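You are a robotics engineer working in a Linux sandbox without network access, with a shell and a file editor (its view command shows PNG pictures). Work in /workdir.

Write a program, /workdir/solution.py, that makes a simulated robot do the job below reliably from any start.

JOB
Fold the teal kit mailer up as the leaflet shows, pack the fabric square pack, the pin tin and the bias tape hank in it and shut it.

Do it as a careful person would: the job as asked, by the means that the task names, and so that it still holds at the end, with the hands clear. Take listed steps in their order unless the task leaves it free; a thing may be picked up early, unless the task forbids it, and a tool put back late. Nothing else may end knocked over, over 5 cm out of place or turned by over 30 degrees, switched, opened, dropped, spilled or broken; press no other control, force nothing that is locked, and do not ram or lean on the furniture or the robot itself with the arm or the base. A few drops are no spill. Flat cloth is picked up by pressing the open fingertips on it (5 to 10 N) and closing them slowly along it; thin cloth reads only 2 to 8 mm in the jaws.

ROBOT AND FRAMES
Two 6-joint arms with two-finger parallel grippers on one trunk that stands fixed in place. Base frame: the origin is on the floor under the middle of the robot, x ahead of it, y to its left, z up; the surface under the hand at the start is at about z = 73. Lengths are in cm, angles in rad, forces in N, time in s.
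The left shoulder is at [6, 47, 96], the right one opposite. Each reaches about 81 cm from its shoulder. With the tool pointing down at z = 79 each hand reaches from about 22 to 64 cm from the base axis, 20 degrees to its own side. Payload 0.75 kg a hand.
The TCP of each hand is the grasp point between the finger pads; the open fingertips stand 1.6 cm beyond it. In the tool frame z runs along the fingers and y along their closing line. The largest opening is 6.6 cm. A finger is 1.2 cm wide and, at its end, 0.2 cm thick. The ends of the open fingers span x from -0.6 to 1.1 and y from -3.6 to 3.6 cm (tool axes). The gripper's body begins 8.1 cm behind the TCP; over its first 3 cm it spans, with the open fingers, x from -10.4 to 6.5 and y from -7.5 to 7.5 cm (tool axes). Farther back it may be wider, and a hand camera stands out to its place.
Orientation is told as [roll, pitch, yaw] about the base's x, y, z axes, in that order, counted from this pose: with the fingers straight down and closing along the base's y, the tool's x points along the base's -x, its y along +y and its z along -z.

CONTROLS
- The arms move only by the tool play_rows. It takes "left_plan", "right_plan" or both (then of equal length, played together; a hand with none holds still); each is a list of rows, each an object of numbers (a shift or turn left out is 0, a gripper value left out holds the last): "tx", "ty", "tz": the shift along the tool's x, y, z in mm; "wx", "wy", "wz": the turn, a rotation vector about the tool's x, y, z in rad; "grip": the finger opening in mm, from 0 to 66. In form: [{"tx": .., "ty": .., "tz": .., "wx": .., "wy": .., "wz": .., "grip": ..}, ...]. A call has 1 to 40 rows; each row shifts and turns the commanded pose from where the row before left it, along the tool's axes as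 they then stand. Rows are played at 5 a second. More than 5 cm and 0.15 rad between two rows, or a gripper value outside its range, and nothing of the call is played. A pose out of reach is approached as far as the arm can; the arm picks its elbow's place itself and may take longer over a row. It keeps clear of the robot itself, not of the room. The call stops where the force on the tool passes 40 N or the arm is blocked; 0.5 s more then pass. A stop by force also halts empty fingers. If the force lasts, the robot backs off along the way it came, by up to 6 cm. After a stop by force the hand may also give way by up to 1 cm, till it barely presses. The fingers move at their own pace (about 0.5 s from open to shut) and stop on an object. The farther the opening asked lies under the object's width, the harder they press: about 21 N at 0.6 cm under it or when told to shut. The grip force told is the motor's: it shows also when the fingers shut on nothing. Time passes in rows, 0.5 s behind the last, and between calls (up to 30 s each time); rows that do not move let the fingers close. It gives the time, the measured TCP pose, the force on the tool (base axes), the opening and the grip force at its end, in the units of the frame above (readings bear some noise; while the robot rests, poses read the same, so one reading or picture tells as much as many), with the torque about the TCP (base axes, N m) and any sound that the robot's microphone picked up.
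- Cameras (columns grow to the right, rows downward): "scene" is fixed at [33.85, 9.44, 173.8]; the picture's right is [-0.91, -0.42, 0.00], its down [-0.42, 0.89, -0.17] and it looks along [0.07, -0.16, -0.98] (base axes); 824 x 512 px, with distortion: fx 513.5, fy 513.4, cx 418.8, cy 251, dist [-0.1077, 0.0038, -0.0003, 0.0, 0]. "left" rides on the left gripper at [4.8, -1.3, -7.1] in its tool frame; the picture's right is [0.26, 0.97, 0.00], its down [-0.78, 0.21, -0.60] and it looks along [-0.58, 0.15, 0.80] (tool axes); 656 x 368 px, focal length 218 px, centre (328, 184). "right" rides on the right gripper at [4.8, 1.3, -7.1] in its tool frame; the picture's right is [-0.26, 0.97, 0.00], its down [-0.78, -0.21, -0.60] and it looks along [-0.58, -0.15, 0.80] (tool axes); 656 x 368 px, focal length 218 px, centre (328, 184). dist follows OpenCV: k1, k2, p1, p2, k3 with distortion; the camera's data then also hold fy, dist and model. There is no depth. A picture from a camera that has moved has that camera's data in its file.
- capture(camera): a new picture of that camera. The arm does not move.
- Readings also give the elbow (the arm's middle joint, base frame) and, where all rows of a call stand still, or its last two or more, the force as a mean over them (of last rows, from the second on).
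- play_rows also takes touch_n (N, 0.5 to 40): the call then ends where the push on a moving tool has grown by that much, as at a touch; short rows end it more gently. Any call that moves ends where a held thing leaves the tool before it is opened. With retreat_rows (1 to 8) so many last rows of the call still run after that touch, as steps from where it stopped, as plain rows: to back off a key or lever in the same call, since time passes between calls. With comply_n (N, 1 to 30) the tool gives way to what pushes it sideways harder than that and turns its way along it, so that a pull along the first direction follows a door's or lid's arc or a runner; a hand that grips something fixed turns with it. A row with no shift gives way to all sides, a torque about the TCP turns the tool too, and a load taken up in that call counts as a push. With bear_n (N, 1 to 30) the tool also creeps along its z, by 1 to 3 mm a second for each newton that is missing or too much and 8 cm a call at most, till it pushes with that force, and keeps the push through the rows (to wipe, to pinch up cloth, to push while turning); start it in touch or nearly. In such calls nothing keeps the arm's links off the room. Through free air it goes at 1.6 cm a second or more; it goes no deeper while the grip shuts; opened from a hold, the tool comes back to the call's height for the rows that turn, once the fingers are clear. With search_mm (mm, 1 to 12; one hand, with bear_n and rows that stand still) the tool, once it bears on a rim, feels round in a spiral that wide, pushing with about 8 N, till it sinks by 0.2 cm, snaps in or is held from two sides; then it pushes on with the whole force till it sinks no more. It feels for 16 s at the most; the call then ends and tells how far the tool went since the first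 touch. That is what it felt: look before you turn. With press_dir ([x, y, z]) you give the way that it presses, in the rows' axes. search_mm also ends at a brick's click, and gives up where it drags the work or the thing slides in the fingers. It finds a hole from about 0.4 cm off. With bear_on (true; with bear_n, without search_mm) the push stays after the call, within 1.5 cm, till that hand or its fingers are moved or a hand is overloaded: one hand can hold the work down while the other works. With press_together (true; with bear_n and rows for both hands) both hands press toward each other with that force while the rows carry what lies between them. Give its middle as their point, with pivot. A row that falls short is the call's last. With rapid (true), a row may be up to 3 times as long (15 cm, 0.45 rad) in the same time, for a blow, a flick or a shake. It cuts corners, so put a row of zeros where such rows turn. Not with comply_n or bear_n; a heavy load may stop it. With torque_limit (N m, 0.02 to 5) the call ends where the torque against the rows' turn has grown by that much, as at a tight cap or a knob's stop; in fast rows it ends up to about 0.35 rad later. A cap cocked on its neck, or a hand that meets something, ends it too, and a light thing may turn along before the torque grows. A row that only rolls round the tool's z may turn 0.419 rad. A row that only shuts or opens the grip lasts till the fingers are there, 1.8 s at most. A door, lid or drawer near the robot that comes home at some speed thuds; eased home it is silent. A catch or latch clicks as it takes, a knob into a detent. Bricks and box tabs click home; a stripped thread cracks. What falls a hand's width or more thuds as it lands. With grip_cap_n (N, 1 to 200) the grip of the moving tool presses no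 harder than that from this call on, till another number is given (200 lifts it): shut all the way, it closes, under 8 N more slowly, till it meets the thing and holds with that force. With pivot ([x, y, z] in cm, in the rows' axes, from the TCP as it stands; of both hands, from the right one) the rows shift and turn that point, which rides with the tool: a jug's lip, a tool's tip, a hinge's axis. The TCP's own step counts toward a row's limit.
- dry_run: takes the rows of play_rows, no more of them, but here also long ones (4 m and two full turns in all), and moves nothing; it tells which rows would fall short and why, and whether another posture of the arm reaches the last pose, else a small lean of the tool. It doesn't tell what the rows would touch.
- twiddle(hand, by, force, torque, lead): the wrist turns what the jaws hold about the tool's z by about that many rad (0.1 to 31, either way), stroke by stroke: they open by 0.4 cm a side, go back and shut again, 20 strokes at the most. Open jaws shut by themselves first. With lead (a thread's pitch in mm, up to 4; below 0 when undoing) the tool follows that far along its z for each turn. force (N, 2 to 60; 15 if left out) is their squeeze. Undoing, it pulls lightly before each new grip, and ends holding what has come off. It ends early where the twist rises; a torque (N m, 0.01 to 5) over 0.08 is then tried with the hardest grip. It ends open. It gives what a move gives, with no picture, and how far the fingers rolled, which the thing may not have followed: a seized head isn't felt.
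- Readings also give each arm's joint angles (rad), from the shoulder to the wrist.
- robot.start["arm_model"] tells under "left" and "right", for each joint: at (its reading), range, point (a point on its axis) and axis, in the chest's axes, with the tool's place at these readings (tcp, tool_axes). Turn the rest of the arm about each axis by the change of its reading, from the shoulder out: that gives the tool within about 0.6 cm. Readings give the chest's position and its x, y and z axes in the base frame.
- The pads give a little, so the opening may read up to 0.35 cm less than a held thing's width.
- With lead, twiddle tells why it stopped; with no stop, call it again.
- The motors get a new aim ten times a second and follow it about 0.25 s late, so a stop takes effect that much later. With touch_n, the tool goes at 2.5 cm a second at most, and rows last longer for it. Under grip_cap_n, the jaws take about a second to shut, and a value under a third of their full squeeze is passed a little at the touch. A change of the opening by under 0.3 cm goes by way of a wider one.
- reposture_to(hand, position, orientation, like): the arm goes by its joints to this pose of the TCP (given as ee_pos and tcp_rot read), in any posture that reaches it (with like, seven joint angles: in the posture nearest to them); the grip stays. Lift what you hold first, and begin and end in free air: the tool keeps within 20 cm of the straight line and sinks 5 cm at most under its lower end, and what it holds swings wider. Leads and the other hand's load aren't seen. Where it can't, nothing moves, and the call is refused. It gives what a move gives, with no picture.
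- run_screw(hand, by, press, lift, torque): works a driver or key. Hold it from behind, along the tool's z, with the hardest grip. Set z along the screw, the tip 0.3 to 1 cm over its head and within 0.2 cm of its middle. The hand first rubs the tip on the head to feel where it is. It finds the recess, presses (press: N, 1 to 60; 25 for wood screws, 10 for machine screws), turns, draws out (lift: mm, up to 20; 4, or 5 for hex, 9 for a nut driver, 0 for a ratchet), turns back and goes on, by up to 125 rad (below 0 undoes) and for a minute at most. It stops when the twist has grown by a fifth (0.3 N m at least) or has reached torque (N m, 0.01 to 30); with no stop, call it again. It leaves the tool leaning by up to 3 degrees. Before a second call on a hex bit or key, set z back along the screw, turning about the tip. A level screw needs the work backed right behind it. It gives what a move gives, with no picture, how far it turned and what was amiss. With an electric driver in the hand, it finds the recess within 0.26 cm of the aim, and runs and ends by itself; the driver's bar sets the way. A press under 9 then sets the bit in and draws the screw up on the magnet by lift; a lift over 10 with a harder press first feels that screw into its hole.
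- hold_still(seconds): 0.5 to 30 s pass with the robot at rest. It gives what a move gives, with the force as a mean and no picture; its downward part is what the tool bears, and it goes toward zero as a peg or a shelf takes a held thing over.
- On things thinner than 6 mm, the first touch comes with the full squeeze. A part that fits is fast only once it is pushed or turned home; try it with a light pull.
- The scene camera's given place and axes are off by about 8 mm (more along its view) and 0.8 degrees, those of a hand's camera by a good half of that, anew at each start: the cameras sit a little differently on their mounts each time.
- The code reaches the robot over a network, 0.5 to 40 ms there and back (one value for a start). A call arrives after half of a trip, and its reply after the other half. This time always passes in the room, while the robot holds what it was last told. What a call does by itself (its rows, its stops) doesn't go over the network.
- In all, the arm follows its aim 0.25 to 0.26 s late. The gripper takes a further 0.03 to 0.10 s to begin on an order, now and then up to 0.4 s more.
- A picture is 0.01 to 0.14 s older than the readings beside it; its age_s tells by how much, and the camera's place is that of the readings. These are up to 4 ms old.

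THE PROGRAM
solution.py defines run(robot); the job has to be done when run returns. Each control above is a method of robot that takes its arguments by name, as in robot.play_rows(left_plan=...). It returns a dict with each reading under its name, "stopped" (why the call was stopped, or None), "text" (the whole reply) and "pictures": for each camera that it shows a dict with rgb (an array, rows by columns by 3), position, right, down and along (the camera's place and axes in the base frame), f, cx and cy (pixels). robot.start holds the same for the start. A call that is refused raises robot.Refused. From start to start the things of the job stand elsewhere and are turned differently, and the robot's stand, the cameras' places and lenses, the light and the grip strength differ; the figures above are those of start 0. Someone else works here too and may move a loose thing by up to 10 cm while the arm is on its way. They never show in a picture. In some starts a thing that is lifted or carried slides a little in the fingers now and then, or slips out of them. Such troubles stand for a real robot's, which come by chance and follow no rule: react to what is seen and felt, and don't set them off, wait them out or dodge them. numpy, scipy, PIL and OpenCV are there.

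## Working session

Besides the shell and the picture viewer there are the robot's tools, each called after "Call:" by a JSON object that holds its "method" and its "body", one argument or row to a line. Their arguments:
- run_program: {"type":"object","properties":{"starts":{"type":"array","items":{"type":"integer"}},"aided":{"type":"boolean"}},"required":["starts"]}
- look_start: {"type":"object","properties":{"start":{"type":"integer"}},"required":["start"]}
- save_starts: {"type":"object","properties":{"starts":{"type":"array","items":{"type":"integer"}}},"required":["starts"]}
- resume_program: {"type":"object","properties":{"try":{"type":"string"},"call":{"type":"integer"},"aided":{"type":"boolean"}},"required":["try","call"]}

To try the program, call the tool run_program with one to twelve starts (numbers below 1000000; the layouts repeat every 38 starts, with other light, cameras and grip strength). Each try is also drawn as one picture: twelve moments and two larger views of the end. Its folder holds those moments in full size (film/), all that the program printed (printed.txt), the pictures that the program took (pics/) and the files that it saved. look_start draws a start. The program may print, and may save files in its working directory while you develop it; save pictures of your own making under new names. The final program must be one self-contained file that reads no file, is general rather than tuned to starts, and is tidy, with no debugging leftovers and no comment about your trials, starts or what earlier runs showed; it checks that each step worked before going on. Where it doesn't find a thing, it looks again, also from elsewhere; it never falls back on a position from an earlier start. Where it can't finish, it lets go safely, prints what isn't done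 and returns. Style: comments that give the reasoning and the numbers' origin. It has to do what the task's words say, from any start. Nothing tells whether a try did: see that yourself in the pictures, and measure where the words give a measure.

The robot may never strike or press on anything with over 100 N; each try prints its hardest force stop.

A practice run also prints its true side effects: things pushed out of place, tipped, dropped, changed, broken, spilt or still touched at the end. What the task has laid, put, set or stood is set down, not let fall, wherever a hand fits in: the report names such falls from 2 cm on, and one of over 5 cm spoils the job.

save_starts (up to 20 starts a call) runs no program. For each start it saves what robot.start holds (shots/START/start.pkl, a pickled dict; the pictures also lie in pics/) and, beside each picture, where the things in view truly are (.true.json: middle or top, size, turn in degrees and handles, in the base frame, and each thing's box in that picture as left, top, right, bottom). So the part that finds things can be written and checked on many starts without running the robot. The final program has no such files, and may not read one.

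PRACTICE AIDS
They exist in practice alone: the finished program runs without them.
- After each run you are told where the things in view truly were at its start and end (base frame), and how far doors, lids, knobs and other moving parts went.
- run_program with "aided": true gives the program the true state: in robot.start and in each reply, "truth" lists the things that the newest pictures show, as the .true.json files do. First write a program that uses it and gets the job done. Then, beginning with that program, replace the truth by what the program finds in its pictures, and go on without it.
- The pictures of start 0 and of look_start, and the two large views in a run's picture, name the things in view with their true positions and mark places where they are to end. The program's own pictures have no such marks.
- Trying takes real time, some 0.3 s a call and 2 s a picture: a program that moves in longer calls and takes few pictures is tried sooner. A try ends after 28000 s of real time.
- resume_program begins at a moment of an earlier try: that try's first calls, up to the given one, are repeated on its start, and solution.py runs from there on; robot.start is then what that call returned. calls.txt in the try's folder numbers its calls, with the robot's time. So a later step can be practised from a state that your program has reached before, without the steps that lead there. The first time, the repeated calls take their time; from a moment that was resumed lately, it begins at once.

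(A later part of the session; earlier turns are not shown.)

```bash
cd /workdir; cat an/lg.py; ls runs/084_start117; sed -n '/== pack the fabric/,$p' runs/084_start117/log.txt | cut -c1-260 | head -n 190
```

```text
"""lg.py RUN [from to] : condensed log"""
import sys,glob,re
f=glob.glob(f'/workdir/runs/{sys.argv[1]}')[0]+'/log.txt'
a,b=(int(sys.argv[2]),int(sys.argv[3])) if len(sys.argv)>3 else (None,None)
last=0
for l in open(f):
    l=l.rstrip(); m=re.match(r'(\d+) ',l)
    if m: last=int(m[1])
    l=l.replace('the force on the tool passed its limit at 40 N (the readings are from after the stop); the commanded','40N').replace('out of reach, approached as far as the arm can','OOR').replace('; the commanded pose is now the measured one','')
    if a is not None:
        if a<=last<=b and not re.match(r'\d+ (park|back_off)',l): print(l[:230])
    elif l.startswith('==') or (l.startswith('--') and 'try 1' not in l) or any(k in l for k in ('MISPL','stopped','OOR')) or ('carry' in l and 'LOOK' in l): print(l[:200])
calls.txt
film
film.png
fits.pkl
log.txt
marks.pkl
pics
printed.txt
solution.py
whites.pkl
== pack the fabric square pack call 360 t 985.7
-- try 1 call 360
361 park:971 l -18.5,52.0,22.7 e -0.0,0.0,-0.2 F 1,-0,4 g6.57 
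362 park:971 r -5.2,-33.1,23.0 e 0.1,-0.1,0.0 F 1,-1,4 g6.58 
364 pinch_wall:1101 r -5.6,-3.6,8.8 e 0.0,0.1,-0.2 F 1,-0,2 g3.98 
365 pinch_wall:1102 LOOK r(0.96,0.00) ok 38.5,-11.1,-8.2 err 0.4,-0.2,-0.2 
366 pinch_wall:1104 r -5.6,-2.9,3.7 e 0.0,0.1,0.1 F 0,2,7 g0.19 |38.8,-10.9,-8.0,0.0,0.0| 
367 carry:1160 r -6.8,4.3,3.7 e 0.2,-0.1,0.1 F 0,-1,9 g0.19 |38.7,-3.7,-8.0,0.0,0.0| 
369 carry:1163 LOOK s(0.59,0.00) r(0.97,0.00) ok 38.7,-3.9,-9.1 err -0.0,-0.2,-1.1 
370 arrange:1201 r -5.8,-3.0,3.7 e 0.3,-0.1,0.1 F -2,-4,9 g0.19 
371 carry:1160 r -7.5,-3.3,3.7 e 0.3,-0.1,0.2 F 0,3,-1 g0.19 |36.9,-3.7,-8.0,0.1,0.0| 
373 carry:1163 LOOK s(0.59,0.00) r(0.97,0.00) ok 36.9,-3.9,-9.0 err -0.1,-0.3,-1.0 
374 arrange:1201 r -5.8,-3.0,3.7 e 0.3,-0.0,0.2 F 1,3,-3 g0.19 
375 let_go:1147 r -6.0,-3.9,9.6 e 0.1,-0.1,0.1 F 1,2,-5 g3.96 
376 park:971 r -2.7,-39.9,23.0 e -0.0,0.2,0.0 F 2,-1,4 g6.58 
377 pick:1634 l 7.1,24.6,6.4 e 0.1,-0.0,-0.1 F 1,0,4 g6.57 
379 pick:1634 l 5.3,25.4,6.3 e 0.1,0.1,-0.1 F 2,0,3 g6.57 
381 pick:1641 l 5.7,24.3,2.7 e -0.1,-0.1,-0.0 F -9,3,3 g6.57 
382 pick:1642 l 6.1,23.8,0.7 e 0.1,0.0,0.0 F -7,3,4 g6.57 
383 pick:1643 l 6.2,23.7,0.7 e 0.2,-0.1,0.1 F -4,1,3 g5.01 
384 pack:1692 l 6.0,23.9,6.5 e -0.0,0.1,-0.1 F -0,2,-6 g5.01 FSP<46.1,19.1,80.1,108.0,0.0> 
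386 pack:1694 l -0.1,3.7,10.0 e -0.1,0.1,-0.3 F 2,-3,4 g4.97 FSP<37.4,0.0,83.8,173.0,14.0> 
388 pack:1696 LOOK s(0.57,0.00) l(0.96,0.09) ok 36.9,-3.8,-8.7 err -0.1,-0.2,-0.7 
390 pack:1698 l 0.9,3.7,3.5 e 0.1,0.1,-0.0 F -1,-1,3 g4.97 FSP<38.5,-0.2,77.3,173.0,14.0> 
391 set_down:1664 l 0.8,3.8,2.3 e -0.0,0.1,-0.1 F -2,3,4 g4.97 FSP<38.4,-0.2,76.1,174.0,14.0> 
392 set_down:1664 l 0.8,3.8,1.6 e 0.0,0.2,-0.1 F -11,14,4 g4.97 FSP<38.4,-0.1,75.3,174.0,14.0> 
393 set_down:1664 l 0.6,4.5,1.1 e -0.2,-0.1,-0.3 F 13,-17,-6 g4.97 FSP<38.3,0.6,74.7,173.0,14.0> 
394 pack:1709 l 0.1,3.3,10.6 e -0.1,-0.2,0.3 F 0,1,-6 g5.79 FSP<38.5,0.8,74.1,173.0,0.0> 
== pack the pin tin call 395 t 1074.0
-- try 1 call 395
396 park:971 l -16.0,44.8,23.0 e -0.1,-0.2,-0.0 F 1,1,3 g6.58 
398 pick:1634 l -2.4,23.0,6.3 e -0.3,0.1,-0.1 F 2,0,4 g5.90 
400 pick:1641 l -1.2,21.9,2.6 e 0.1,0.0,-0.1 F -6,3,4 g5.90 
401 pick:1642 l -1.2,21.3,0.6 e -0.0,0.0,-0.0 F -7,3,4 g5.90 
402 pick:1643 l -1.0,21.1,0.7 e 0.1,-0.2,0.0 F -2,2,4 g3.89 
403 pack:1692 l -1.2,21.1,6.7 e -0.1,-0.2,0.0 F -1,1,-7 g3.89 PT<38.5,17.5,80.2,98.0,0.0> 
405 pack:1694 l -0.1,-1.2,9.2 e -0.1,0.3,-0.5 F -12,13,-0 g3.89 PT<36.7,-4.8,82.9,171.0,1.0> 
407 pack:1696 LOOK s(0.54,0.00) l(0.95,0.11) ok 37.0,-3.8,-8.6 err -0.0,-0.2,-0.6 
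409 pack:1698 l 0.8,-1.3,2.7 e 0.0,0.2,-0.2 F -1,2,2 g3.89 PT<37.9,-5.1,76.5,172.0,0.0> 
410 set_down:1664 l 0.9,-1.5,1.8 e 0.1,-0.0,0.0 F -3,4,3 g3.89 PT<38.0,-5.3,75.6,172.0,0.0> 
411 set_down:1664 l 0.9,-1.5,1.1 e 0.1,0.0,0.0 F -8,11,4 g3.89 PT<38.0,-5.2,74.9,172.0,0.0> 
412 set_down:1664 l 0.8,-0.7,0.5 e -0.0,-0.1,-0.2 F 12,-17,-7 g3.89 PT<38.0,-4.5,74.3,172.0,0.0> 
413 pack:1709 l 0.4,-0.6,10.0 e 0.2,-0.1,0.3 F 1,-1,-6 g4.70 
== pack the bias tape hank call 414 t 1120.6
-- try 1 call 414
416 park:971 l -16.0,44.8,22.9 e -0.1,-0.1,-0.0 F 1,-0,4 g6.60 
418 pick:1634 r -8.8,15.3,6.4 e 0.0,-0.0,-0.1 F -5,-17,3 g5.70 
420 pick:1641 r -8.3,17.1,3.0 e 0.2,-0.2,-0.0 F -5,-21,3 g5.70 
421 pick:1642 r -8.3,18.5,1.7 e 0.2,0.3,0.7 F -5,-21,8 g5.70 BTH<31.5,15.8,74.2,105.0,0.0> 
422 pick:1643 r -8.4,18.6,1.6 e 0.0,0.4,0.6 F 1,4,3 g3.85 
423 pack:1692 r -8.3,18.4,7.0 e 0.2,0.2,0.1 F 1,3,-6 g3.85 BTH<31.3,15.9,79.7,105.0,0.0> 
425 pack:1694 r -0.3,-5.5,10.0 e -0.3,0.0,-0.2 F 1,2,3 g3.85 BTH<36.3,-9.2,82.8,-10.0,4.0> 
427 pack:1696 LOOK s(0.57,0.01) r(0.95,0.16) ok 37.0,-3.8,-8.8 err 0.0,-0.2,-0.8 
429 pack:1698 r 0.8,-5.5,3.3 e -0.0,-0.0,-0.0 F -0,3,3 g3.85 BTH<37.1,-9.5,76.2,-10.0,4.0> 
430 set_down:1664 r 0.7,-5.7,2.1 e -0.1,-0.2,-0.2 F -3,-7,4 g3.85 |36.8,-4.0,-7.0,0.0,0.0| FSP<38.2,0.4,74.1,174.0,0.0> PT<38.0,-4.9,74.1,173.0,0.0> BTH<37.1,-9.6,74.9,-10.0,4.0> 
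431 set_down:1664 r 0.9,-5.4,2.1 e 0.1,0.1,0.5 F -6,-11,10 g3.87 PT<38.2,-4.6,74.1,173.0,0.0> 
432 set_down:1664 r 1.1,-4.9,2.0 e 0.3,0.3,0.8 F -5,-14,15 g3.87 PT<38.5,-4.2,74.1,173.0,0.0> BTH<37.5,-8.9,74.8,-10.0,3.0> 
433 pack:1709 r -0.3,-3.8,10.3 e -0.1,0.0,0.2 F 0,-1,-6 g4.63 FSP<38.4,1.2,74.1,173.0,0.0> PT<38.7,-3.5,74.1,173.0,0.0> BTH<37.6,-8.9,74.1,-10.0,0.0> 
== shut the lid call 434 t 1167.1
-- try 1 call 434
435 park:971 r -3.0,-40.1,23.0 e -0.1,-0.0,-0.0 F 1,0,3 g6.61 
436 turn_wings_in:1768 l 7.4,13.7,19.0 e -0.2,0.1,-0.1 F 1,-1,4 g3.98 
437 turn_wings_in:1769 LOOK l(0.76,0.07) ok 37.0,-4.2,-7.5 err 0.2,-0.2,-0.5 
438 turn_wings_in:1768 r 7.4,-13.8,19.1 e -0.0,-0.1,0.0 F 2,1,4 g4.01 
439 turn_wings_in:1769 LOOK r(0.53,0.03) ok 36.7,-4.2,-7.7 err -0.1,-0.2,-0.7 
440 turn_wings_in:1771 l 5.8,11.7,13.4 e -0.1,0.1,-0.1 F -6,4,1 g0.18 |36.4,-3.9,-7.0,0.1,0.0| FSP<37.7,1.3,74.2,174.0,0.0> PT<38.3,-3.4,74.1,174.0,0.0> BTH<37.0,-8.8,74.1,-9.0,0.0> 
440 turn_wings_in:1771 r 5.6,-11.6,13.3 e -0.2,0.0,-0.2 F -9,-6,-1 g0.21 
441 turn_wings_in:1775 l 2.3,8.0,13.5 e -0.1,-0.1,-0.1 F -8,9,-1 g0.32 RW=94 LW=95 
441 turn_wings_in:1775 r 2.1,-8.1,13.3 e -0.3,0.0,-0.2 F -5,-9,2 g0.35 
442 turn_wings_in:1779 l 1.2,7.9,12.9 e -0.2,-0.2,-0.1 F 9,-10,-2 g0.34 L=8 
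442 turn_wings_in:1779 r 1.2,-8.0,12.9 e -0.1,0.1,-0.1 F 5,10,-3 g0.37 
443 turn_wings_in:1779 l 0.3,8.0,12.2 e -0.2,-0.1,-0.1 F 7,-10,-3 g0.34 L=16 
443 turn_wings_in:1779 r 0.4,-8.0,12.2 e -0.1,0.2,-0.1 F 1,4,5 g0.38 
444 turn_wings_in:1779 l -0.4,8.0,11.4 e -0.1,-0.1,-0.1 F 2,-1,5 g0.34 |36.6,-3.9,-8.0,0.1,0.0| L=23 
444 turn_wings_in:1779 r -0.4,-7.9,11.5 e -0.0,0.2,0.0 F 1,3,3 g0.38 
445 turn_wings_in:1779 l -1.0,7.9,10.5 e -0.0,-0.2,-0.0 F 1,-3,6 g0.34 FSP<38.1,1.3,74.2,173.0,0.0> PT<38.6,-3.4,74.2,173.0,0.0> L=31 
445 turn_wings_in:1779 r -1.0,-7.9,10.5 e -0.0,0.2,-0.0 F 2,4,5 g0.39 
446 turn_wings_in:1779 l -1.6,8.0,9.4 e -0.1,-0.1,-0.1 F 2,-2,5 g0.34 L=39 
446 turn_wings_in:1779 r -1.5,-7.9,9.6 e 0.0,0.2,0.1 F -0,3,4 g0.39 
447 turn_wings_in:1779 l -1.7,8.1,8.9 e 0.1,-0.1,0.5 F -1,-1,7 g0.35 L=43 
447 turn_wings_in:1779 r -1.6,-7.9,9.1 e 0.3,0.3,0.7 F -2,1,10 g0.41 
449 turn_wings_in:1781 l -0.5,9.0,11.3 e 0.0,-0.3,0.2 F -0,-2,-7 g2.20 |35.9,-4.4,-14.0,0.0,0.0| FSP<37.9,0.8,74.1,168.0,0.0> PT<37.9,-4.0,74.1,167.0,0.0> BTH<35.5,-9.4,74.1,-17.0,0.0> RW=83 LW=83 L=24 
449 turn_wings_in:1781 r -0.6,-9.0,11.1 e -0.0,0.3,-0.1 F -1,-1,-6 g2.25 
450 turn_wings_in:1782 l -4.1,10.2,14.4 e 0.0,-0.0,-0.1 F 6,-8,-5 g2.20 
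450 turn_wings_in:1782 r -4.0,-10.1,14.4 e 0.1,0.1,-0.1 F 2,7,-5 g2.25 
453 turn_wings_in:1783 LOOK s(0.35,0.03) l(0.95,0.01) r(0.92,0.00) ok 35.6,-4.3,-15.0 err -0.3,0.1,-1.0 [L=23] [LW=85] [RW=83] 
-- try 2 call 453
454 park:971 r 2.6,-39.4,22.7 e -0.1,-0.1,-0.3 F 1,2,4 g6.60 B=91 
455 press_on:1093 l -2.0,11.2,8.6 e -0.0,-0.0,0.1 F -8,3,4 g0.01 
456 press_on:1094 LOOK l(0.96,0.01) ok 36.0,-4.5,-14.8 err 0.1,-0.1,-0.8 
457 press_on:1095 l -2.1,8.6,7.7 e -0.1,-0.1,-0.0 F -8,4,4 g0.01 
458 press_on:1096 l -1.9,8.6,6.5 e 0.1,-0.1,-0.4 F 4,-3,18 g0.01 LT=92 LW=80 LI=88 
459 bend_tuck:1797 r -0.6,-10.2,20.1 e -0.3,0.2,0.2 F -3,-4,4 g3.01 H 3,-2,18 LT=95 LI=85 
460 bend_tuck:1799 LOOK r(0.75,0.01) ok 36.1,-4.1,-14.1 err 0.2,0.2,0.9 LT:80/95 LI:100/85 [T=0] 
461 bend_tuck:1801 r 0.2,-8.4,20.3 e -0.0,0.0,0.2 F -3,-5,5 g3.01 H 5,-3,19 
462 bend_tuck:1806 r -1.4,-6.4,19.3 e 0.1,-0.0,-0.1 F 0,2,1 g0.19 H 5,-3,18 LW=82 T=2 L=27 
463 bend_tuck:1808 r -6.7,-6.2,14.7 e 0.1,0.2,0.4 F 2,4,6 g0.19 H 2,-2,19 LW=90 T=5 RW=88 L=54 
465 bend_tuck:1811 r -6.1,-6.2,13.6 e -0.4,0.2,-0.1 F -1,2,-2 g0.21 H 3,-1,19 T=49 L=48 RI=99 
466 bend_tuck:1812 r -4.8,-6.3,11.1 e -0.4,0.1,-0.3 F 3,4,-4 g0.28 H 1,-1,20 |36.4,-4.2,-12.0,0.1,0.0| FSP<38.1,1.0,74.2,171.0,0.0> PT<38.3,-3.8,74.1,169.0,0.0> BTH<36.3,-9.3,74.1,-14.0,0.0> T=85 L=50 
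468 bend_tuck:1814 r -5.9,-17.3,13.5 e 0.1,0.1,0.0 F 3,3,3 g4.49 H 3,-3,19 |36.2,-4.3,-13.0,0.1,0.0| L=44 T=48 
469 bend_tuck:1816 LOOK r(0.71,0.01) ok 36.2,-4.1,-13.2 err 0.0,0.2,-0.2 T:54/48 LT:80/95 LI:100/85 [L=45] [T=54] [LW=89] [RW=89] 
-- try 3 call 469
470 tuck_in:1826 r -7.4,-1.6,16.2 e 0.0,-0.2,-0.3 F -1,-11,-0 g5.41 H 2,-2,19 L=42 
471 tuck_in:1827 LOOK r(0.73,0.00) ok 36.0,-4.2,-13.3 err -0.2,0.1,-0.3 LT:80/95 LI:100/85 
472 tuck_in:1834 r -6.4,-1.4,14.4 e -0.2,-0.3,-0.2 F -3,-10,1 g5.41 H 2,-2,18 T=55 
473 tuck_in:1834 r -6.0,-1.0,13.4 e -0.1,-0.0,0.0 F -1,1,6 g5.41 H 2,-2,19 T=68 
474 tuck_in:1834 r -5.7,-1.0,12.2 e -0.2,-0.0,-0.1 F -0,1,6 g5.38 H 2,-2,19 T=82 
475 tuck_in:1834 r -5.1,-1.0,11.2 e -0.4,0.1,-0.2 F -6,-13,3 g5.44 H 2,-2,18 T=95 L=45 
476 tuck_in:1834 r -4.2,-0.9,10.6 e -0.4,0.2,-0.1 F -6,-10,3 g5.47 H 1,-2,18 T=110 
477 tuck_in:1834 r -4.3,-1.0,9.1 e 0.0,0.0,-0.2 F -1,2,6 g5.71 H 2,-2,18 T=114 L=49 
478 tuck_in:1834 r -4.2,-1.1,8.6 e 0.3,-0.1,-0.0 F 0,2,7 g5.47 H 2,-1,19 BTH<35.9,-9.3,74.1,-15.0,0.0> T=117 L=53 
479 tuck_in:1834 r -4.5,-1.0,8.2 e 0.4,-0.0,0.3 F -1,1,9 g5.46 H 2,-2,18 L=56 
480 tuck_in:1834 r -4.7,-0.9,7.5 e 0.5,0.1,0.4 F 0,2,9 g5.51 H 3,-1,18 T=113 L=64 
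481 tuck_in:1838 r 0.6,-1.1,8.8 e 0.4,-0.1,0.2 F -3,-10,6 g6.27 H 4,-1,18 T=104 L=68 
482 tuck_in:1838 r 0.6,-1.1,8.6 e 0.5,-0.1,0.2 F -4,-12,7 g6.26 H 2,-1,18 L=70 
483 tuck_in:1838 r 0.5,-1.2,8.1 e 0.5,-0.2,0.3 F -3,-12,7 g6.23 H 2,-2,18 L=75 T=101 
484 tuck_in:1838 r 0.5,-1.1,7.8 e 0.6,-0.1,0.5 F -5,-13,11 g6.19 H 1,-3,19 L=79 T=99 
485 tuck_in:1838 r 0.5,-1.1,7.7 e 0.6,-0.1,1.1 F 1,-3,24 g6.17 H 2,-1,19 LW=92 
486 tuck_in:1838 r 0.5,-1.0,7.8 e 0.6,-0.0,1.1 F 1,1,30 g6.16 H 2,-2,18 
488 tuck_in:1841 r -6.9,-11.9,16.0 e 0.1,0.1,0.0 F 3,9,-2 g6.26 H 1,-1,19 
491 tuck_in:1842 LOOK s(0.55,0.01) r(0.71,0.00) l(0.95,0.03) ok 36.1,-4.2,-13.6 err -0.1,-0.0,-0.6 T:91/99 LT:80/95 LI:100/85 [L=80] [T=91] 
-- try 4 call 491
492 tuck_in:1836 r 0.6,-1.2,10.6 e 0.1,-0.2,-0.1 F -1,-3,3 g6.26 H 1,-1,18 
493 tuck_in:1838 r 0.5,-1.0,10.1 e 0.3,-0.0,1.6 F -1,-6,27 g6.16 H 0,-0,19 
494 tuck_in:1838 r 0.8,-0.9,9.2 e 0.6,0.1,0.8 F -2,-11,11 g6.24 H 1,-1,19 
495 tuck_in:1838 r 0.0,-1.1,7.9 e 0.0,-0.1,0.1 F -4,-11,3 g6.26 H 1,-1,18 
496 tuck_in:1838 r 0.1,-1.1,7.8 e 0.2,-0.1,0.6 F -6,-15,12 g6.18 H 1,0,18 
497 tuck_in:1838 r 0.1,-1.0,7.9 e 0.3,-0.0,1.2 F -1,-7,26 g6.15 H 3,-1,19 
498 tuck_in:1838 r 0.1,-1.0,7.9 e 0.3,-0.1,1.2 F -4,-10,29 g6.11 H 1,-1,18 
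500 tuck_in:1841 r -6.9,-11.7,16.2 e 0.1,0.3,0.2 F 3,7,-1 g6.25 H 1,-0,20 
503 tuck_in:1842 LOOK s(0.55,0.01) r(0.70,0.00) l(0.95,0.03) ok 36.1,-4.2,-13.6 err -0.1,0.0,-0.6 T:91/98 LT:80/95 LI:100/84 [L=80] [T=91] 
-- try 5 call 503
504 tuck_in:1836 r 0.6,-1.3,10.7 e 0.0,-0.3,-0.0 F 0,0,3 g6.25 H -1,-1,20 
505 tuck_in:1838 r 0.5,-1.1,10.2 e 0.3,-0.1,1.6 F -2,-10,30 g6.15 H 1,-0,20 
506 tuck_in:1838 r 0.8,-1.0,9.1 e 0.7,-0.0,0.8 F -3,-14,13 g6.23 H -1,0,20 
507 tuck_in:1838 r 0.8,-1.0,8.4 e 0.8,0.0,0.5 F -3,-9,6 g6.22 H -1,2,20 
508 tuck_in:1838 r 0.5,-1.1,7.8 e 0.6,-0.0,0.6 F -5,-13,11 g6.23 H 2,-0,18 
509 tuck_in:1838 r 0.6,-1.0,7.7 e 0.7,-0.0,1.1 F 0,-3,22 g6.16 H 0,-1,19 
510 tuck_in:1838 r 0.5,-1.0,7.7 e 0.6,-0.0,1.1 F -3,-12,26 g6.22 H 0,-0,20 
512 tuck_in:1841 r -6.9,-12.1,16.2 e 0.1,-0.1,0.2 F 5,8,-1 g6.23 H 0,0,20 |36.2,-4.1,-13.0,0.0,0.0| 
515 tuck_in:1842 LOOK s(0.55,0.01) r(0.70,0.00) l(0.95,0.02) ok 36.1,-4.1,-13.6 err -0.1,-0.0,-0.6 T:91/98 LT:80/95 LI:100/84 [L=80] [T=91] 
-- try 6 call 515
516 tuck_in:1836 r 0.4,-1.0,10.6 e -0.2,0.0,-0.1 F 1,2,3 g6.23 H 1,0,19 
517 tuck_in:1838 r 0.3,-1.2,8.5 e 0.1,-0.2,-0.0 F 0,-3,11 g6.19 H 0,0,19 
518 tuck_in:1838 r 0.3,-1.3,7.9 e 0.1,-0.3,-0.4 F -3,-11,1 g6.25 H 1,-0,19 
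519 tuck_in:1838 r 0.2,-1.3,7.8 e 0.2,-0.3,-0.1 F -5,-13,7 g6.21 H -0,0,19 
520 tuck_in:1838 r 0.3,-1.2,7.8 e 0.4,-0.2,0.6 F -6,-16,14 g6.16 H 0,0,19 
521 tuck_in:1838 r 0.3,-1.2,7.8 e 0.4,-0.2,1.2 F -2,-7,27 g6.15 H -0,-1,19 
522 tuck_in:1838 r 0.3,-1.2,7.8 e 0.5,-0.2,1.1 F -3,-7,33 g6.11 H 0,1,19 
524 tuck_in:1841 r -6.9,-12.0,16.1 e 0.1,-0.0,0.1 F 3,7,-2 g6.23 H -1,1,21 
527 tuck_in:1842 LOOK s(0.55,0.01) r(0.70,0.00) l(0.95,0.02) ok 36.1,-4.1,-13.6 err -0.1,-0.0,-0.6 T:91/98 LT:80/95 LI:100/84 [L=80] [T=91] 
-- try 7 call 527
528 tuck_in:1836 r 0.6,-1.0,10.6 e 0.0,-0.0,-0.1 F -1,0,2 g6.23 H 0,-0,20 
529 tuck_in:1838 r 0.5,-1.0,10.2 e 0.3,0.0,1.7 F -2,-13,29 g6.15 H -0,-0,20 
530 tuck_in:1838 r 0.8,-0.9,9.2 e 0.7,0.1,0.9 F -3,-14,16 g6.23 H 0,1,20 
531 tuck_in:1838 r 0.8,-0.9,8.3 e 0.9,0.1,0.5 F -2,-11,9 g6.21 H 1,1,20 
532 tuck_in:1838 r 0.8,-0.9,8.0 e 0.9,0.1,0.7 F -1,-9,11 g6.21 H -0,0,20 
533 tuck_in:1838 r 0.7,-0.9,7.9 e 0.9,0.1,1.2 F 5,0,24 g6.24 H 0,0,19 
534 tuck_in:1838 r 0.7,-0.8,7.9 e 0.9,0.2,1.2 F 5,3,29 g6.23 H 0,1,19 
536 tuck_in:1841 r -7.1,-11.9,16.1 e -0.1,0.1,0.1 F 2,8,-1 g6.26 H -0,1,20 
539 tuck_in:1842 LOOK s(0.55,0.00) r(0.70,0.00) l(0.95,0.03) ok 36.1,-4.1,-13.7 err -0.1,0.0,-0.7 T:91/98 LT:80/95 LI:100/84 LW:89/93 [L=80] [T=91] 
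-- try 8 call 539
540 tuck_in:1836 r 0.6,-1.1,10.5 e 0.1,-0.1,-0.2 F -0,-0,4 g6.26 H 0,0,19 
541 tuck_in:1838 r 0.1,-1.2,8.4 e -0.1,-0.2,-0.1 F 1,2,9 g6.23 H 0,0,20 
542 tuck_in:1838 r -0.1,-1.3,8.0 e -0.2,-0.3,-0.3 F -5,-11,2 g6.24 H 0,0,19 
543 tuck_in:1838 r -0.0,-1.2,7.9 e -0.0,-0.2,0.0 F -5,-12,6 g6.23 H -0,-0,20 
544 tuck_in:1838 r -0.0,-1.2,7.9 e 0.1,-0.2,0.6 F -6,-16,15 g6.18 H 1,-0,19 
545 tuck_in:1838 r 0.0,-1.1,7.8 e 0.2,-0.1,1.2 F -1,-3,27 g6.15 H 1,1,19 
546 tuck_in:1838 r 0.0,-1.1,7.8 e 0.2,-0.1,1.2 F -4,-11,30 g6.13 H -1,1,19 
548 tuck_in:1841 r -7.1,-11.9,16.2 e -0.1,0.1,0.2 F 3,7,-0 g6.26 H -1,1,20 LW=93 
551 tuck_in:1842 LOOK s(0.55,0.00) r(0.70,0.00) l(0.95,0.03) ok 36.1,-4.0,-13.7 err -0.1,-0.0,-0.7 T:91/98 LT:80/95 LI:100/84 LW:89/93 [L=80] [T=91] 
-- try 9 call 551
552 tuck_in:1836 r 0.5,-1.2,10.6 e -0.0,-0.2,-0.1 F -0,1,4 g6.26 H -1,0,20 
553 tuck_in:1838 r 0.1,-1.2,8.4 e -0.0,-0.2,-0.1 F 1,2,11 g6.20 H 1,0,21 
554 tuck_in:1838 r 0.2,-1.2,7.9 e 0.1,-0.2,-0.4 F -4,-11,2 g6.24 H -1,-0,20 
555 tuck_in:1838 r 0.2,-1.2,7.9 e 0.3,-0.2,0.0 F -5,-13,7 g6.23 H -1,1,19 
556 tuck_in:1838 r 0.2,-1.1,7.8 e 0.4,-0.1,0.6 F -6,-16,15 g6.16 H -0,-0,19 
557 tuck_in:1838 r 0.2,-1.1,7.7 e 0.4,-0.1,1.1 F 0,-5,27 g6.14 H 1,-0,20 
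558 tuck_in:1838 r 0.2,-1.1,7.8 e 0.4,-0.0,1.1 F -1,-3,32 g6.16 H 0,1,19 
560 tuck_in:1841 r -6.9,-11.7,16.2 e 0.1,0.3,0.2 F 3,7,-2 g6.26 H -1,1,20 
563 tuck_in:1842 LOOK s(0.55,0.00) r(0.70,0.00) l(0.95,0.02) ok 36.1,-4.0,-13.6 err -0.1,0.0,-0.6 T:91/98 LT:80/95 LI:100/84 LW:89/94 [L=80] [T=91] 
-- try 10 call 563
564 tuck_in:1836 r 0.6,-1.2,10.5 e -0.0,-0.2,-0.3 F 1,2,4 g6.26 H -0,1,20 
565 tuck_in:1838 r 0.2,-1.2,8.5 e 0.1,-0.2,-0.0 F 0,-1,10 g6.24 H 0,1,21 
566 tuck_in:1838 r 0.1,-1.3,7.9 e -0.0,-0.3,-0.4 F -4,-11,1 g6.24 H -0,1,20 
567 tuck_in:1838 r 0.1,-1.2,7.8 e 0.2,-0.2,-0.0 F -5,-13,7 g6.23 H -0,1,20 
568 tuck_in:1838 r 0.1,-1.2,7.9 e 0.3,-0.2,0.6 F -6,-15,14 g6.18 H -0,0,20 
569 tuck_in:1838 r 0.2,-1.2,7.8 e 0.4,-0.2,1.2 F -1,-7,28 g6.13 H -0,0,20 
570 tuck_in:1838 r 0.2,-1.2,7.8 e 0.4,-0.1,1.2 F -4,-12,32 g6.13 H -0,0,20 BTH<36.0,-9.0,74.1,-15.0,0.0> 
572 tuck_in:1841 r -7.0,-12.0,16.1 e -0.0,0.0,0.1 F 4,8,-1 g6.26 H -1,1,20 
```

```bash
cd /workdir; cat an/packs.py; python an/packs.py 084 | cut -c1-220
```

```text
import re,glob,sys,numpy as np
for f in sorted(glob.glob(f'/workdir/runs/{sys.argv[1]}*/log.txt')):
    box=None; it={}; out=''; cur=None
    def rel(k):
        x,y,z,yaw,t=it[k]; a=np.radians(box[2]); dx,dy=x-box[0],y-box[1]
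        return f'{dx*np.cos(a)+dy*np.sin(a):.1f},{-dx*np.sin(a)+dy*np.cos(a):.1f},{z-73:.1f},{(yaw-box[2]+45)%90-45:.0f}'
    for l in open(f):
        b=re.search(r'\|([^|]*)\|',l)
        if b: box=[float(k) for k in b[1].split(',')]
        for k,v in re.findall(r'(FSP|PT|BTH)<([^>]*)>',l): it[k]=[float(x) for x in v.split(',')]
        if l.startswith('== pack'): cur={'fab':'FSP','pin':'PT','bia':'BTH'}[l[12:15]]; out+='\n   '+cur
        if l.startswith('== shut'): out+='\n   end '+' '.join(rel(k) for k in('FSP','PT','BTH')); break
        w=l.split()
        if cur and len(w)>5 and w[1].startswith('pack:') and 'LOOK' not in l:
            p=[float(k) for k in w[3].split(',')]
            if abs(p[1])<9 and abs(p[0])<5 and (p[2]<4 or 'down' in out[-40:]): out+=f' [{w[2]} {w[3]} e{w[5]} -> {rel(cur)}]'+('down' if p[2]<1.8 else '')
    if out: print(f.split('/')[-2],out)
084_start117 
   FSP [l 0.9,3.7,3.5 e0.1,0.1,-0.0 -> 1.1,3.7,4.3,1]
   PT [l 0.8,-1.3,2.7 e0.0,0.2,-0.2 -> 1.2,-1.2,3.5,0]
   BTH [r 0.8,-5.5,3.3 e-0.0,-0.0,-0.0 -> 1.0,-5.7,3.2,-2]
   end 1.0,5.4,1.1,0 1.8,0.7,1.1,0 1.4,-4.8,1.1,-3
084_start119 
   FSP [l 0.8,3.7,3.4 e-0.0,0.1,-0.1 -> 0.7,3.6,3.9,2]
   PT [l 0.7,-1.1,2.7 e-0.1,0.2,-0.2 -> 0.8,-1.1,3.2,0]
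   BTH [l 0.8,-5.4,3.2 e-0.0,0.1,-0.1 -> 1.1,-5.1,3.3,-5]
   end 0.8,5.7,1.1,-1 1.1,0.2,1.1,-3 1.2,-5.6,1.1,-8
084_start121 
   FSP [l 0.8,3.7,3.6 e0.0,0.1,0.0 -> 0.9,3.6,4.1,2]
   PT [l 0.8,-1.4,2.8 e0.0,0.0,-0.1 -> 1.2,-1.3,3.1,0]
   BTH [l 0.8,-5.7,3.6 e0.0,-0.2,0.2 -> 1.0,-5.6,3.8,0]
   end 0.6,5.0,1.1,2 1.3,0.0,1.1,-2 1.2,-5.4,1.1,-3
084_start124 
   FSP [r 0.6,3.7,3.5 e-0.2,0.0,-0.0 -> 0.9,3.5,3.9,3]
   PT [l 0.5,-1.4,2.9 e-0.3,0.1,-0.0 -> 0.9,-1.4,3.5,0]
   BTH [l 0.7,-5.3,3.3 e-0.1,0.2,-0.0 -> 0.8,-5.3,4.0,-2]
   end 1.2,4.9,1.1,1 1.3,-0.3,1.1,-3 1.2,-5.6,1.1,-5
084_start128 
   FSP [l 0.7,3.8,3.3 e-0.1,0.1,-0.2 -> 0.9,3.7,3.3,1]
   PT [l 0.7,-1.6,2.6 e-0.1,0.2,-0.3 -> 1.0,-1.5,3.1,0]
   BTH
084_start130 
   FSP [l 0.7,3.8,3.7 e-0.1,0.1,0.2 -> 0.9,3.8,4.1,2]
   PT [l 0.7,-1.6,2.9 e-0.1,0.0,-0.0 -> 0.8,-1.6,3.2,0]
   BTH [l 0.7,-5.5,3.2 e-0.1,0.0,-0.2 -> 1.0,-5.4,3.4,0]
   end 1.0,5.0,1.1,-1 1.1,0.1,1.1,-4 0.9,-5.5,1.1,-4
084_start133 
   FSP [r 0.6,3.4,2.9 e-0.2,-0.2,-0.6 -> 0.6,3.1,3.3,4]
   PT [l 0.8,-1.6,2.8 e-0.0,0.0,-0.1 -> 0.6,-1.4,3.1,1]
   BTH [l 0.5,-5.2,3.1 e-0.3,0.3,-0.3 -> 0.2,-5.4,3.0,-3]
   end 1.0,4.5,1.1,-1 1.1,-0.7,1.1,-4 1.1,-5.7,1.1,-6
084_start137 
   FSP [l 0.9,3.8,3.4 e0.1,0.2,-0.1 -> 1.1,3.6,4.0,1]
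   PT [l 0.5,-1.1,2.6 e-0.3,0.3,-0.3 -> 0.9,-1.1,3.1,0]
   BTH [l 0.6,-5.2,2.9 e-0.2,0.3,-0.4 -> 0.9,-5.0,3.4,-2]
   end 1.2,5.3,1.1,0 1.0,0.4,1.1,-1 1.1,-5.2,1.1,-4
084_start138 
   FSP [l 0.5,3.9,3.2 e-0.3,0.2,-0.3 -> 0.8,3.8,3.5,2]
   PT [r 1.0,-1.7,3.1 e0.2,-0.2,0.2 -> 1.2,-1.7,3.4,-1]
   BTH [r 0.7,-5.6,3.2 e-0.1,-0.1,-0.1 -> 0.9,-5.4,3.6,-3]
   end 0.6,4.9,1.1,1 1.3,0.3,1.1,2 0.9,-4.7,1.1,-3
084_start141 
   FSP [l 0.9,3.7,3.6 e0.1,0.0,0.1 -> 0.9,3.5,3.9,2]
   PT [l 0.8,-1.4,2.9 e-0.0,0.1,0.0 -> 1.1,-1.4,3.5,-1]
   BTH [l 0.8,-5.5,3.3 e-0.0,0.0,-0.1 -> 0.7,-5.5,3.5,-2]
   end 0.9,5.3,1.1,-3 1.5,0.5,1.1,-7 0.7,-4.8,1.1,-4
084_start143 
   FSP [l 0.7,3.6,3.3 e-0.1,-0.1,-0.3 -> 0.9,3.5,4.0,2]
   PT [l 1.0,-0.9,3.0 e0.2,0.2,0.1 -> 1.4,-0.9,3.5,1]
   BTH [l 0.6,-5.4,3.1 e-0.2,0.1,-0.2 -> 0.6,-5.1,3.7,-1]
   end 0.9,5.6,1.1,-1 1.5,1.0,1.1,-1 0.9,-4.9,1.1,-3
084_start148 
   FSP [l 0.9,3.9,3.5 e0.1,0.2,-0.0 -> 1.0,3.5,4.2,2]
   PT [l 0.9,-1.2,2.9 e0.1,0.3,-0.0 -> 0.8,-1.2,3.5,0]
   BTH [l 0.6,-5.3,2.9 e-0.2,0.2,-0.4 -> 0.7,-5.1,3.6,-1]
   end 1.1,5.5,1.1,-1 1.0,0.2,1.1,-2 0.9,-5.4,1.1,-4
```

```bash
cd /workdir; sed -n '/== shut the lid/,$p' runs/084_start143/log.txt | cut -c1-300 | head -n 90
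```

```text
== shut the lid call 437 t 1101.9
-- try 1 call 437
439 park:971 l -32.4,39.0,22.9 e -0.2,-0.0,-0.1 F 1,0,3 g6.58 
440 pinch_wall:1101 r -5.7,-3.7,9.0 e -0.0,0.0,-0.0 F -2,2,3 g3.97 
441 pinch_wall:1102 LOOK r(0.95,0.04) ok 34.6,-7.6,-30.7 err 1.4,-0.7,-0.7 
442 pinch_wall:1104 r -5.6,-2.9,3.5 e 0.0,0.1,-0.1 F -1,3,7 g0.18 |33.9,-7.2,-29.0,0.0,0.0| FSP<37.4,-2.8,74.1,149.0,0.0> PT<35.6,-7.1,74.1,-31.0,0.0> BTH<32.0,-11.8,74.1,147.0,0.0> 
443 carry:1160 r -2.8,-4.2,3.5 e 0.1,-0.1,-0.1 F 1,5,1 g0.18 |35.4,-7.2,-6.0,0.0,0.0| FSP<36.8,-1.7,74.1,172.0,0.0> PT<36.9,-6.4,74.1,-8.0,0.0> BTH<35.4,-12.2,74.1,170.0,0.0> 
445 carry:1163 LOOK s(0.45,0.02) r(0.97,0.04) ok 36.1,-7.6,-7.6 err 0.7,-0.4,-1.6 
446 arrange:1201 r -5.7,-2.9,3.5 e 0.0,-0.1,-0.0 F 2,4,0 g0.18 
447 let_go:1147 r -5.8,-3.7,9.5 e -0.1,-0.1,-0.1 F -1,-2,-6 g4.00 
448 park:971 r -3.4,-36.1,22.9 e -0.0,0.1,-0.1 F 1,-0,3 g6.57 
449 turn_wings_in:1768 l 7.8,13.8,19.1 e 0.1,0.1,0.0 F 2,-1,3 g3.95 
450 turn_wings_in:1769 LOOK l(0.68,0.06) ok 36.1,-7.6,-7.6 err 0.8,-0.5,-1.6 
451 turn_wings_in:1768 r 7.3,-13.8,19.0 e 0.0,-0.1,-0.1 F 2,1,5 g3.99 
452 turn_wings_in:1769 LOOK r(0.60,0.04) ok 36.2,-7.8,-6.8 err 0.9,-0.7,-0.8 
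453 turn_wings_in:1771 l 5.9,11.6,13.4 e -0.1,-0.0,-0.1 F -13,9,-1 g0.18 |35.1,-7.1,-5.0,0.1,0.0| LW=-2 
453 turn_wings_in:1771 r 5.6,-11.5,13.4 e -0.1,0.1,-0.1 F -9,-6,0 g0.17 
454 turn_wings_in:1775 l 2.3,8.1,13.6 e -0.1,0.0,0.0 F -9,10,-1 g0.35 |35.0,-7.5,-4.0,0.1,0.0| FSP<36.3,-2.0,74.2,175.0,0.0> PT<36.5,-6.7,74.1,-6.0,0.0> BTH<35.3,-12.5,74.1,172.0,0.0> RW=97 LW=92 
454 turn_wings_in:1775 r 2.2,-8.1,13.4 e -0.2,0.1,-0.1 F -5,-8,1 g0.38 
455 turn_wings_in:1779 l 1.1,8.0,13.0 e -0.3,-0.1,0.0 F 9,-13,-2 g0.34 L=8 RI=99 
455 turn_wings_in:1779 r 1.3,-8.1,12.8 e -0.1,0.0,-0.2 F 5,9,1 g0.34 
456 turn_wings_in:1779 l 0.3,8.0,12.5 e -0.2,-0.2,0.2 F 7,-11,-4 g0.37 |35.3,-7.6,-3.0,0.1,1.0| L=16 
456 turn_wings_in:1779 r 0.5,-8.1,12.2 e 0.0,-0.0,-0.1 F 1,3,6 g0.34 
457 turn_wings_in:1779 l -0.5,8.0,11.7 e -0.2,-0.1,0.2 F 0,-2,4 g0.41 |35.5,-7.5,-4.0,0.1,1.0| FSP<36.6,-1.9,74.2,175.0,1.0> BTH<35.6,-12.5,74.1,172.0,1.0> L=22 LI=98 
457 turn_wings_in:1779 r -0.3,-8.0,11.4 e 0.0,0.1,-0.1 F 1,3,4 g0.34 
458 turn_wings_in:1779 l -1.2,7.9,10.8 e -0.2,-0.2,0.3 F 0,-4,5 g0.40 LW=94 L=31 
458 turn_wings_in:1779 r -1.0,-8.0,10.5 e -0.0,0.1,-0.1 F 1,4,3 g0.34 
459 turn_wings_in:1779 l -1.7,7.9,9.7 e -0.1,-0.2,0.2 F 2,-4,5 g0.40 L=39 
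459 turn_wings_in:1779 r -1.6,-8.0,9.5 e -0.1,0.1,-0.0 F 1,4,4 g0.37 
460 turn_wings_in:1779 l -1.6,8.1,9.4 e 0.3,-0.1,1.0 F -1,-0,9 g0.40 PT<36.9,-6.6,74.1,-7.0,0.0> RW=94 L=42 
460 turn_wings_in:1779 r -1.6,-8.1,9.0 e 0.3,0.1,0.6 F -2,1,10 g0.36 
462 turn_wings_in:1781 l -0.6,9.1,11.6 e 0.0,-0.2,0.4 F -1,0,-6 g2.25 |34.3,-7.8,-13.0,0.0,0.0| FSP<36.2,-2.3,74.1,168.0,0.0> PT<36.1,-7.0,74.1,-12.0,0.0> BTH<34.1,-12.6,74.1,166.0,0.0> RW=83 LW=83 L=23 
462 turn_wings_in:1781 r -0.5,-9.2,11.1 e 0.1,0.0,-0.1 F -1,-0,-6 g2.22 
463 turn_wings_in:1782 l -4.1,10.3,14.7 e -0.0,0.0,0.2 F 6,-9,-6 g2.25 
463 turn_wings_in:1782 r -4.0,-10.2,14.3 e 0.2,-0.0,-0.2 F 2,8,-5 g2.21 
466 turn_wings_in:1783 LOOK s(0.43,0.01) l(0.96,0.00) r(0.95,0.00) ok 35.0,-8.0,-13.9 err 0.7,-0.2,-0.9 [L=24] [LW=84] [RW=80] 
-- try 2 call 466
467 park:971 r 1.7,-35.6,22.9 e -0.0,0.0,-0.1 F 0,2,2 g6.59 B=91 
468 press_on:1093 l -2.1,11.2,8.8 e -0.1,-0.0,0.2 F -7,3,4 g0.00 
469 press_on:1094 LOOK l(0.97,0.01) ok 34.9,-8.3,-13.7 err 0.6,-0.5,-0.7 
470 press_on:1095 l -2.1,8.6,7.9 e -0.1,-0.1,0.1 F -8,5,3 g0.00 
471 press_on:1096 l -2.0,8.7,6.6 e -0.0,-0.0,-0.3 F 2,-2,19 g0.00 LT=95 LW=80 LI=86 
472 bend_tuck:1797 r -0.5,-10.5,19.9 e 0.1,-0.1,0.0 F -4,-4,6 g3.01 H 2,-1,20 
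473 bend_tuck:1799 LOOK r(0.81,0.01) ok 34.8,-8.3,-13.2 err 0.5,-0.5,-0.2 LT:80/95 LI:100/85 LW:83/79 [T=0] 
474 bend_tuck:1801 r 0.2,-8.3,20.1 e 0.1,0.1,-0.0 F -4,-4,5 g3.01 H 2,-2,20 
475 bend_tuck:1806 r -0.8,-6.5,19.7 e 0.6,-0.1,0.3 F 2,2,4 g0.16 H 2,-4,19 |34.1,-7.8,-14.0,0.0,0.0| BTH<33.8,-12.7,74.1,165.0,0.0> LW=73 T=7 RW=80 
476 bend_tuck:1808 r -3.2,-6.5,17.5 e 3.6,-0.1,3.2 F 16,4,32 g0.63 H 3,-3,19 |33.7,-7.8,-16.0,0.1,0.0| FSP<36.0,-2.4,74.2,165.0,0.0> PT<35.6,-7.1,74.1,-15.0,0.0> BTH<33.3,-12.7,74.1,163.0,0.0> T=53 RT=82 
478 bend_tuck:1811 r -3.6,-6.4,15.7 e 2.2,0.0,2.0 F 4,-8,14 g0.25 H 3,-2,19 |33.5,-7.8,-17.0,0.0,0.0| BTH<32.9,-12.6,74.1,161.0,0.0> T=80 RI=97 
479 bend_tuck:1812 r -3.3,-6.3,14.6 e 1.1,0.1,3.2 F 1,-15,33 g0.55 H 1,-0,20 LT=97 LI=84 RW=90 T=96 
481 bend_tuck:1814 r -6.0,-17.3,13.5 e 0.1,0.1,0.1 F 5,3,2 g4.46 H 1,0,20 L=22 RW=80 T=56 
482 bend_tuck:1816 LOOK r(0.79,0.01) ok 34.7,-7.9,-20.0 err 1.2,-0.2,-3.0 LT:80/95 LI:100/84 LW:88/73 RW:89/80 [L=24] [T=54] [LW=88] [RW=89] 
-- try 3 call 482
483 tuck_in:1826 r -3.9,-1.6,20.3 e 0.1,-0.2,-0.1 F -1,-11,-2 g5.35 H -0,-0,20 
484 tuck_in:1827 LOOK r(0.71,0.00) ok 34.5,-8.0,-18.0 err 1.0,-0.3,-1.0 L:25/22 LT:80/95 LI:100/85 LW:88/73 RW:89/80 
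485 tuck_in:1834 r -3.3,-0.9,17.5 e -0.1,0.1,0.0 F -1,1,5 g5.39 H 1,-0,21 T=62 
486 tuck_in:1834 r -3.3,-0.9,16.6 e 0.0,0.1,-0.0 F 1,2,6 g5.36 H 1,-1,21 T=73 
487 tuck_in:1834 r -3.2,-0.9,15.3 e 0.1,0.1,-0.1 F -0,3,7 g5.36 H 0,0,20 T=88 
488 tuck_in:1834 r -2.6,-0.9,14.3 e 0.2,0.1,0.1 F -1,2,6 g5.36 H 1,-1,20 T=104 
489 tuck_in:1834 r -2.0,-0.9,13.5 e 0.1,0.1,0.1 F -1,2,7 g5.36 H 1,-1,20 T=117 
490 tuck_in:1834 r -2.1,-0.8,10.3 e 2.2,0.2,1.2 F 6,4,16 g5.58 H 0,-1,21 T=108 
491 tuck_in:1834 r -2.0,-0.7,9.8 e 2.6,0.2,1.3 F 8,2,16 g5.54 H -1,-1,22 T=106 
492 tuck_in:1834 r -1.8,-0.7,9.6 e 3.0,0.3,1.8 F 9,4,19 g5.58 H 1,-2,21 
493 tuck_in:1834 r -1.7,-0.6,9.1 e 3.5,0.3,2.1 F 11,3,21 g5.61 H -1,0,21 T=102 
494 tuck_in:1838 r 3.3,-1.0,10.1 e 3.2,0.1,1.5 F 6,-9,17 g6.44 H -0,-0,20 |33.2,-7.6,-19.0,0.0,0.0| FSP<35.7,-2.4,74.1,162.0,0.0> PT<35.2,-7.0,74.1,-17.0,0.0> T=75 
495 tuck_in:1838 r 3.5,-1.0,10.2 e 3.4,0.0,1.7 F 7,-6,11 g6.51 H 0,-0,22 L=18 LW=70 T=66 
496 tuck_in:1838 r 4.0,-1.0,10.2 e 4.0,0.1,2.2 F 6,-14,25 g6.46 H 1,0,21 L=11 LW=62 RW=55 
497 tuck_in:1838 r 4.2,-0.9,10.1 e 4.3,0.2,2.6 F 5,-16,29 g6.48 H 0,1,20 L=8 T=70 LW=53 
498 tuck_in:1838 r 4.3,-0.8,9.7 e 4.4,0.3,2.9 F 11,-6,34 g6.58 H 1,0,21 BTH<32.5,-12.5,74.1,160.0,0.0> T=76 
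499 tuck_in:1838 r 4.5,-0.8,9.8 e 0.0,0.0,0.0 F -1,1,5 g6.36 stopped in row 2 (right hand): the force on the tool passed its limit at 40 N (the readings are from after the stop); the commanded pose is  T=78 
500 back_off:1899 r 1.4,-0.7,10.1 e -0.0,-0.0,0.1 F -1,-3,2 g6.38 
502 let_go:1147 r 1.5,-2.0,15.0 e -0.1,-0.1,-0.7 F -0,-0,-5 g6.20 stopped in row 5 (right hand): the held thing left the tool; the commanded pose is now the measured one LT=95 T=46 L=10 
503 back_off:1899 l -2.4,8.3,6.6 e 0.0,0.0,0.0 F 3,-1,0 g0.00 
504 let_go:1147 l -2.9,13.1,9.9 e -0.2,-0.1,-0.2 F 8,-3,-7 g0.00 
505 park:971 l -22.1,46.5,23.0 e -0.1,-0.0,0.0 F 1,1,3 g6.59 
506 park:971 r 4.8,-35.3,23.0 e 0.1,-0.0,-0.0 F 1,-1,4 g6.63 T=48 L=14 
507 find_mailer:1867 LOOK s(0.49,0.01) ok 33.7,-7.9,-19.4 err 0.4,-0.3,-1.4 L:90/14 T:88/48 RI:100/97 RW:89/54 [L=90] [T=88] 
```

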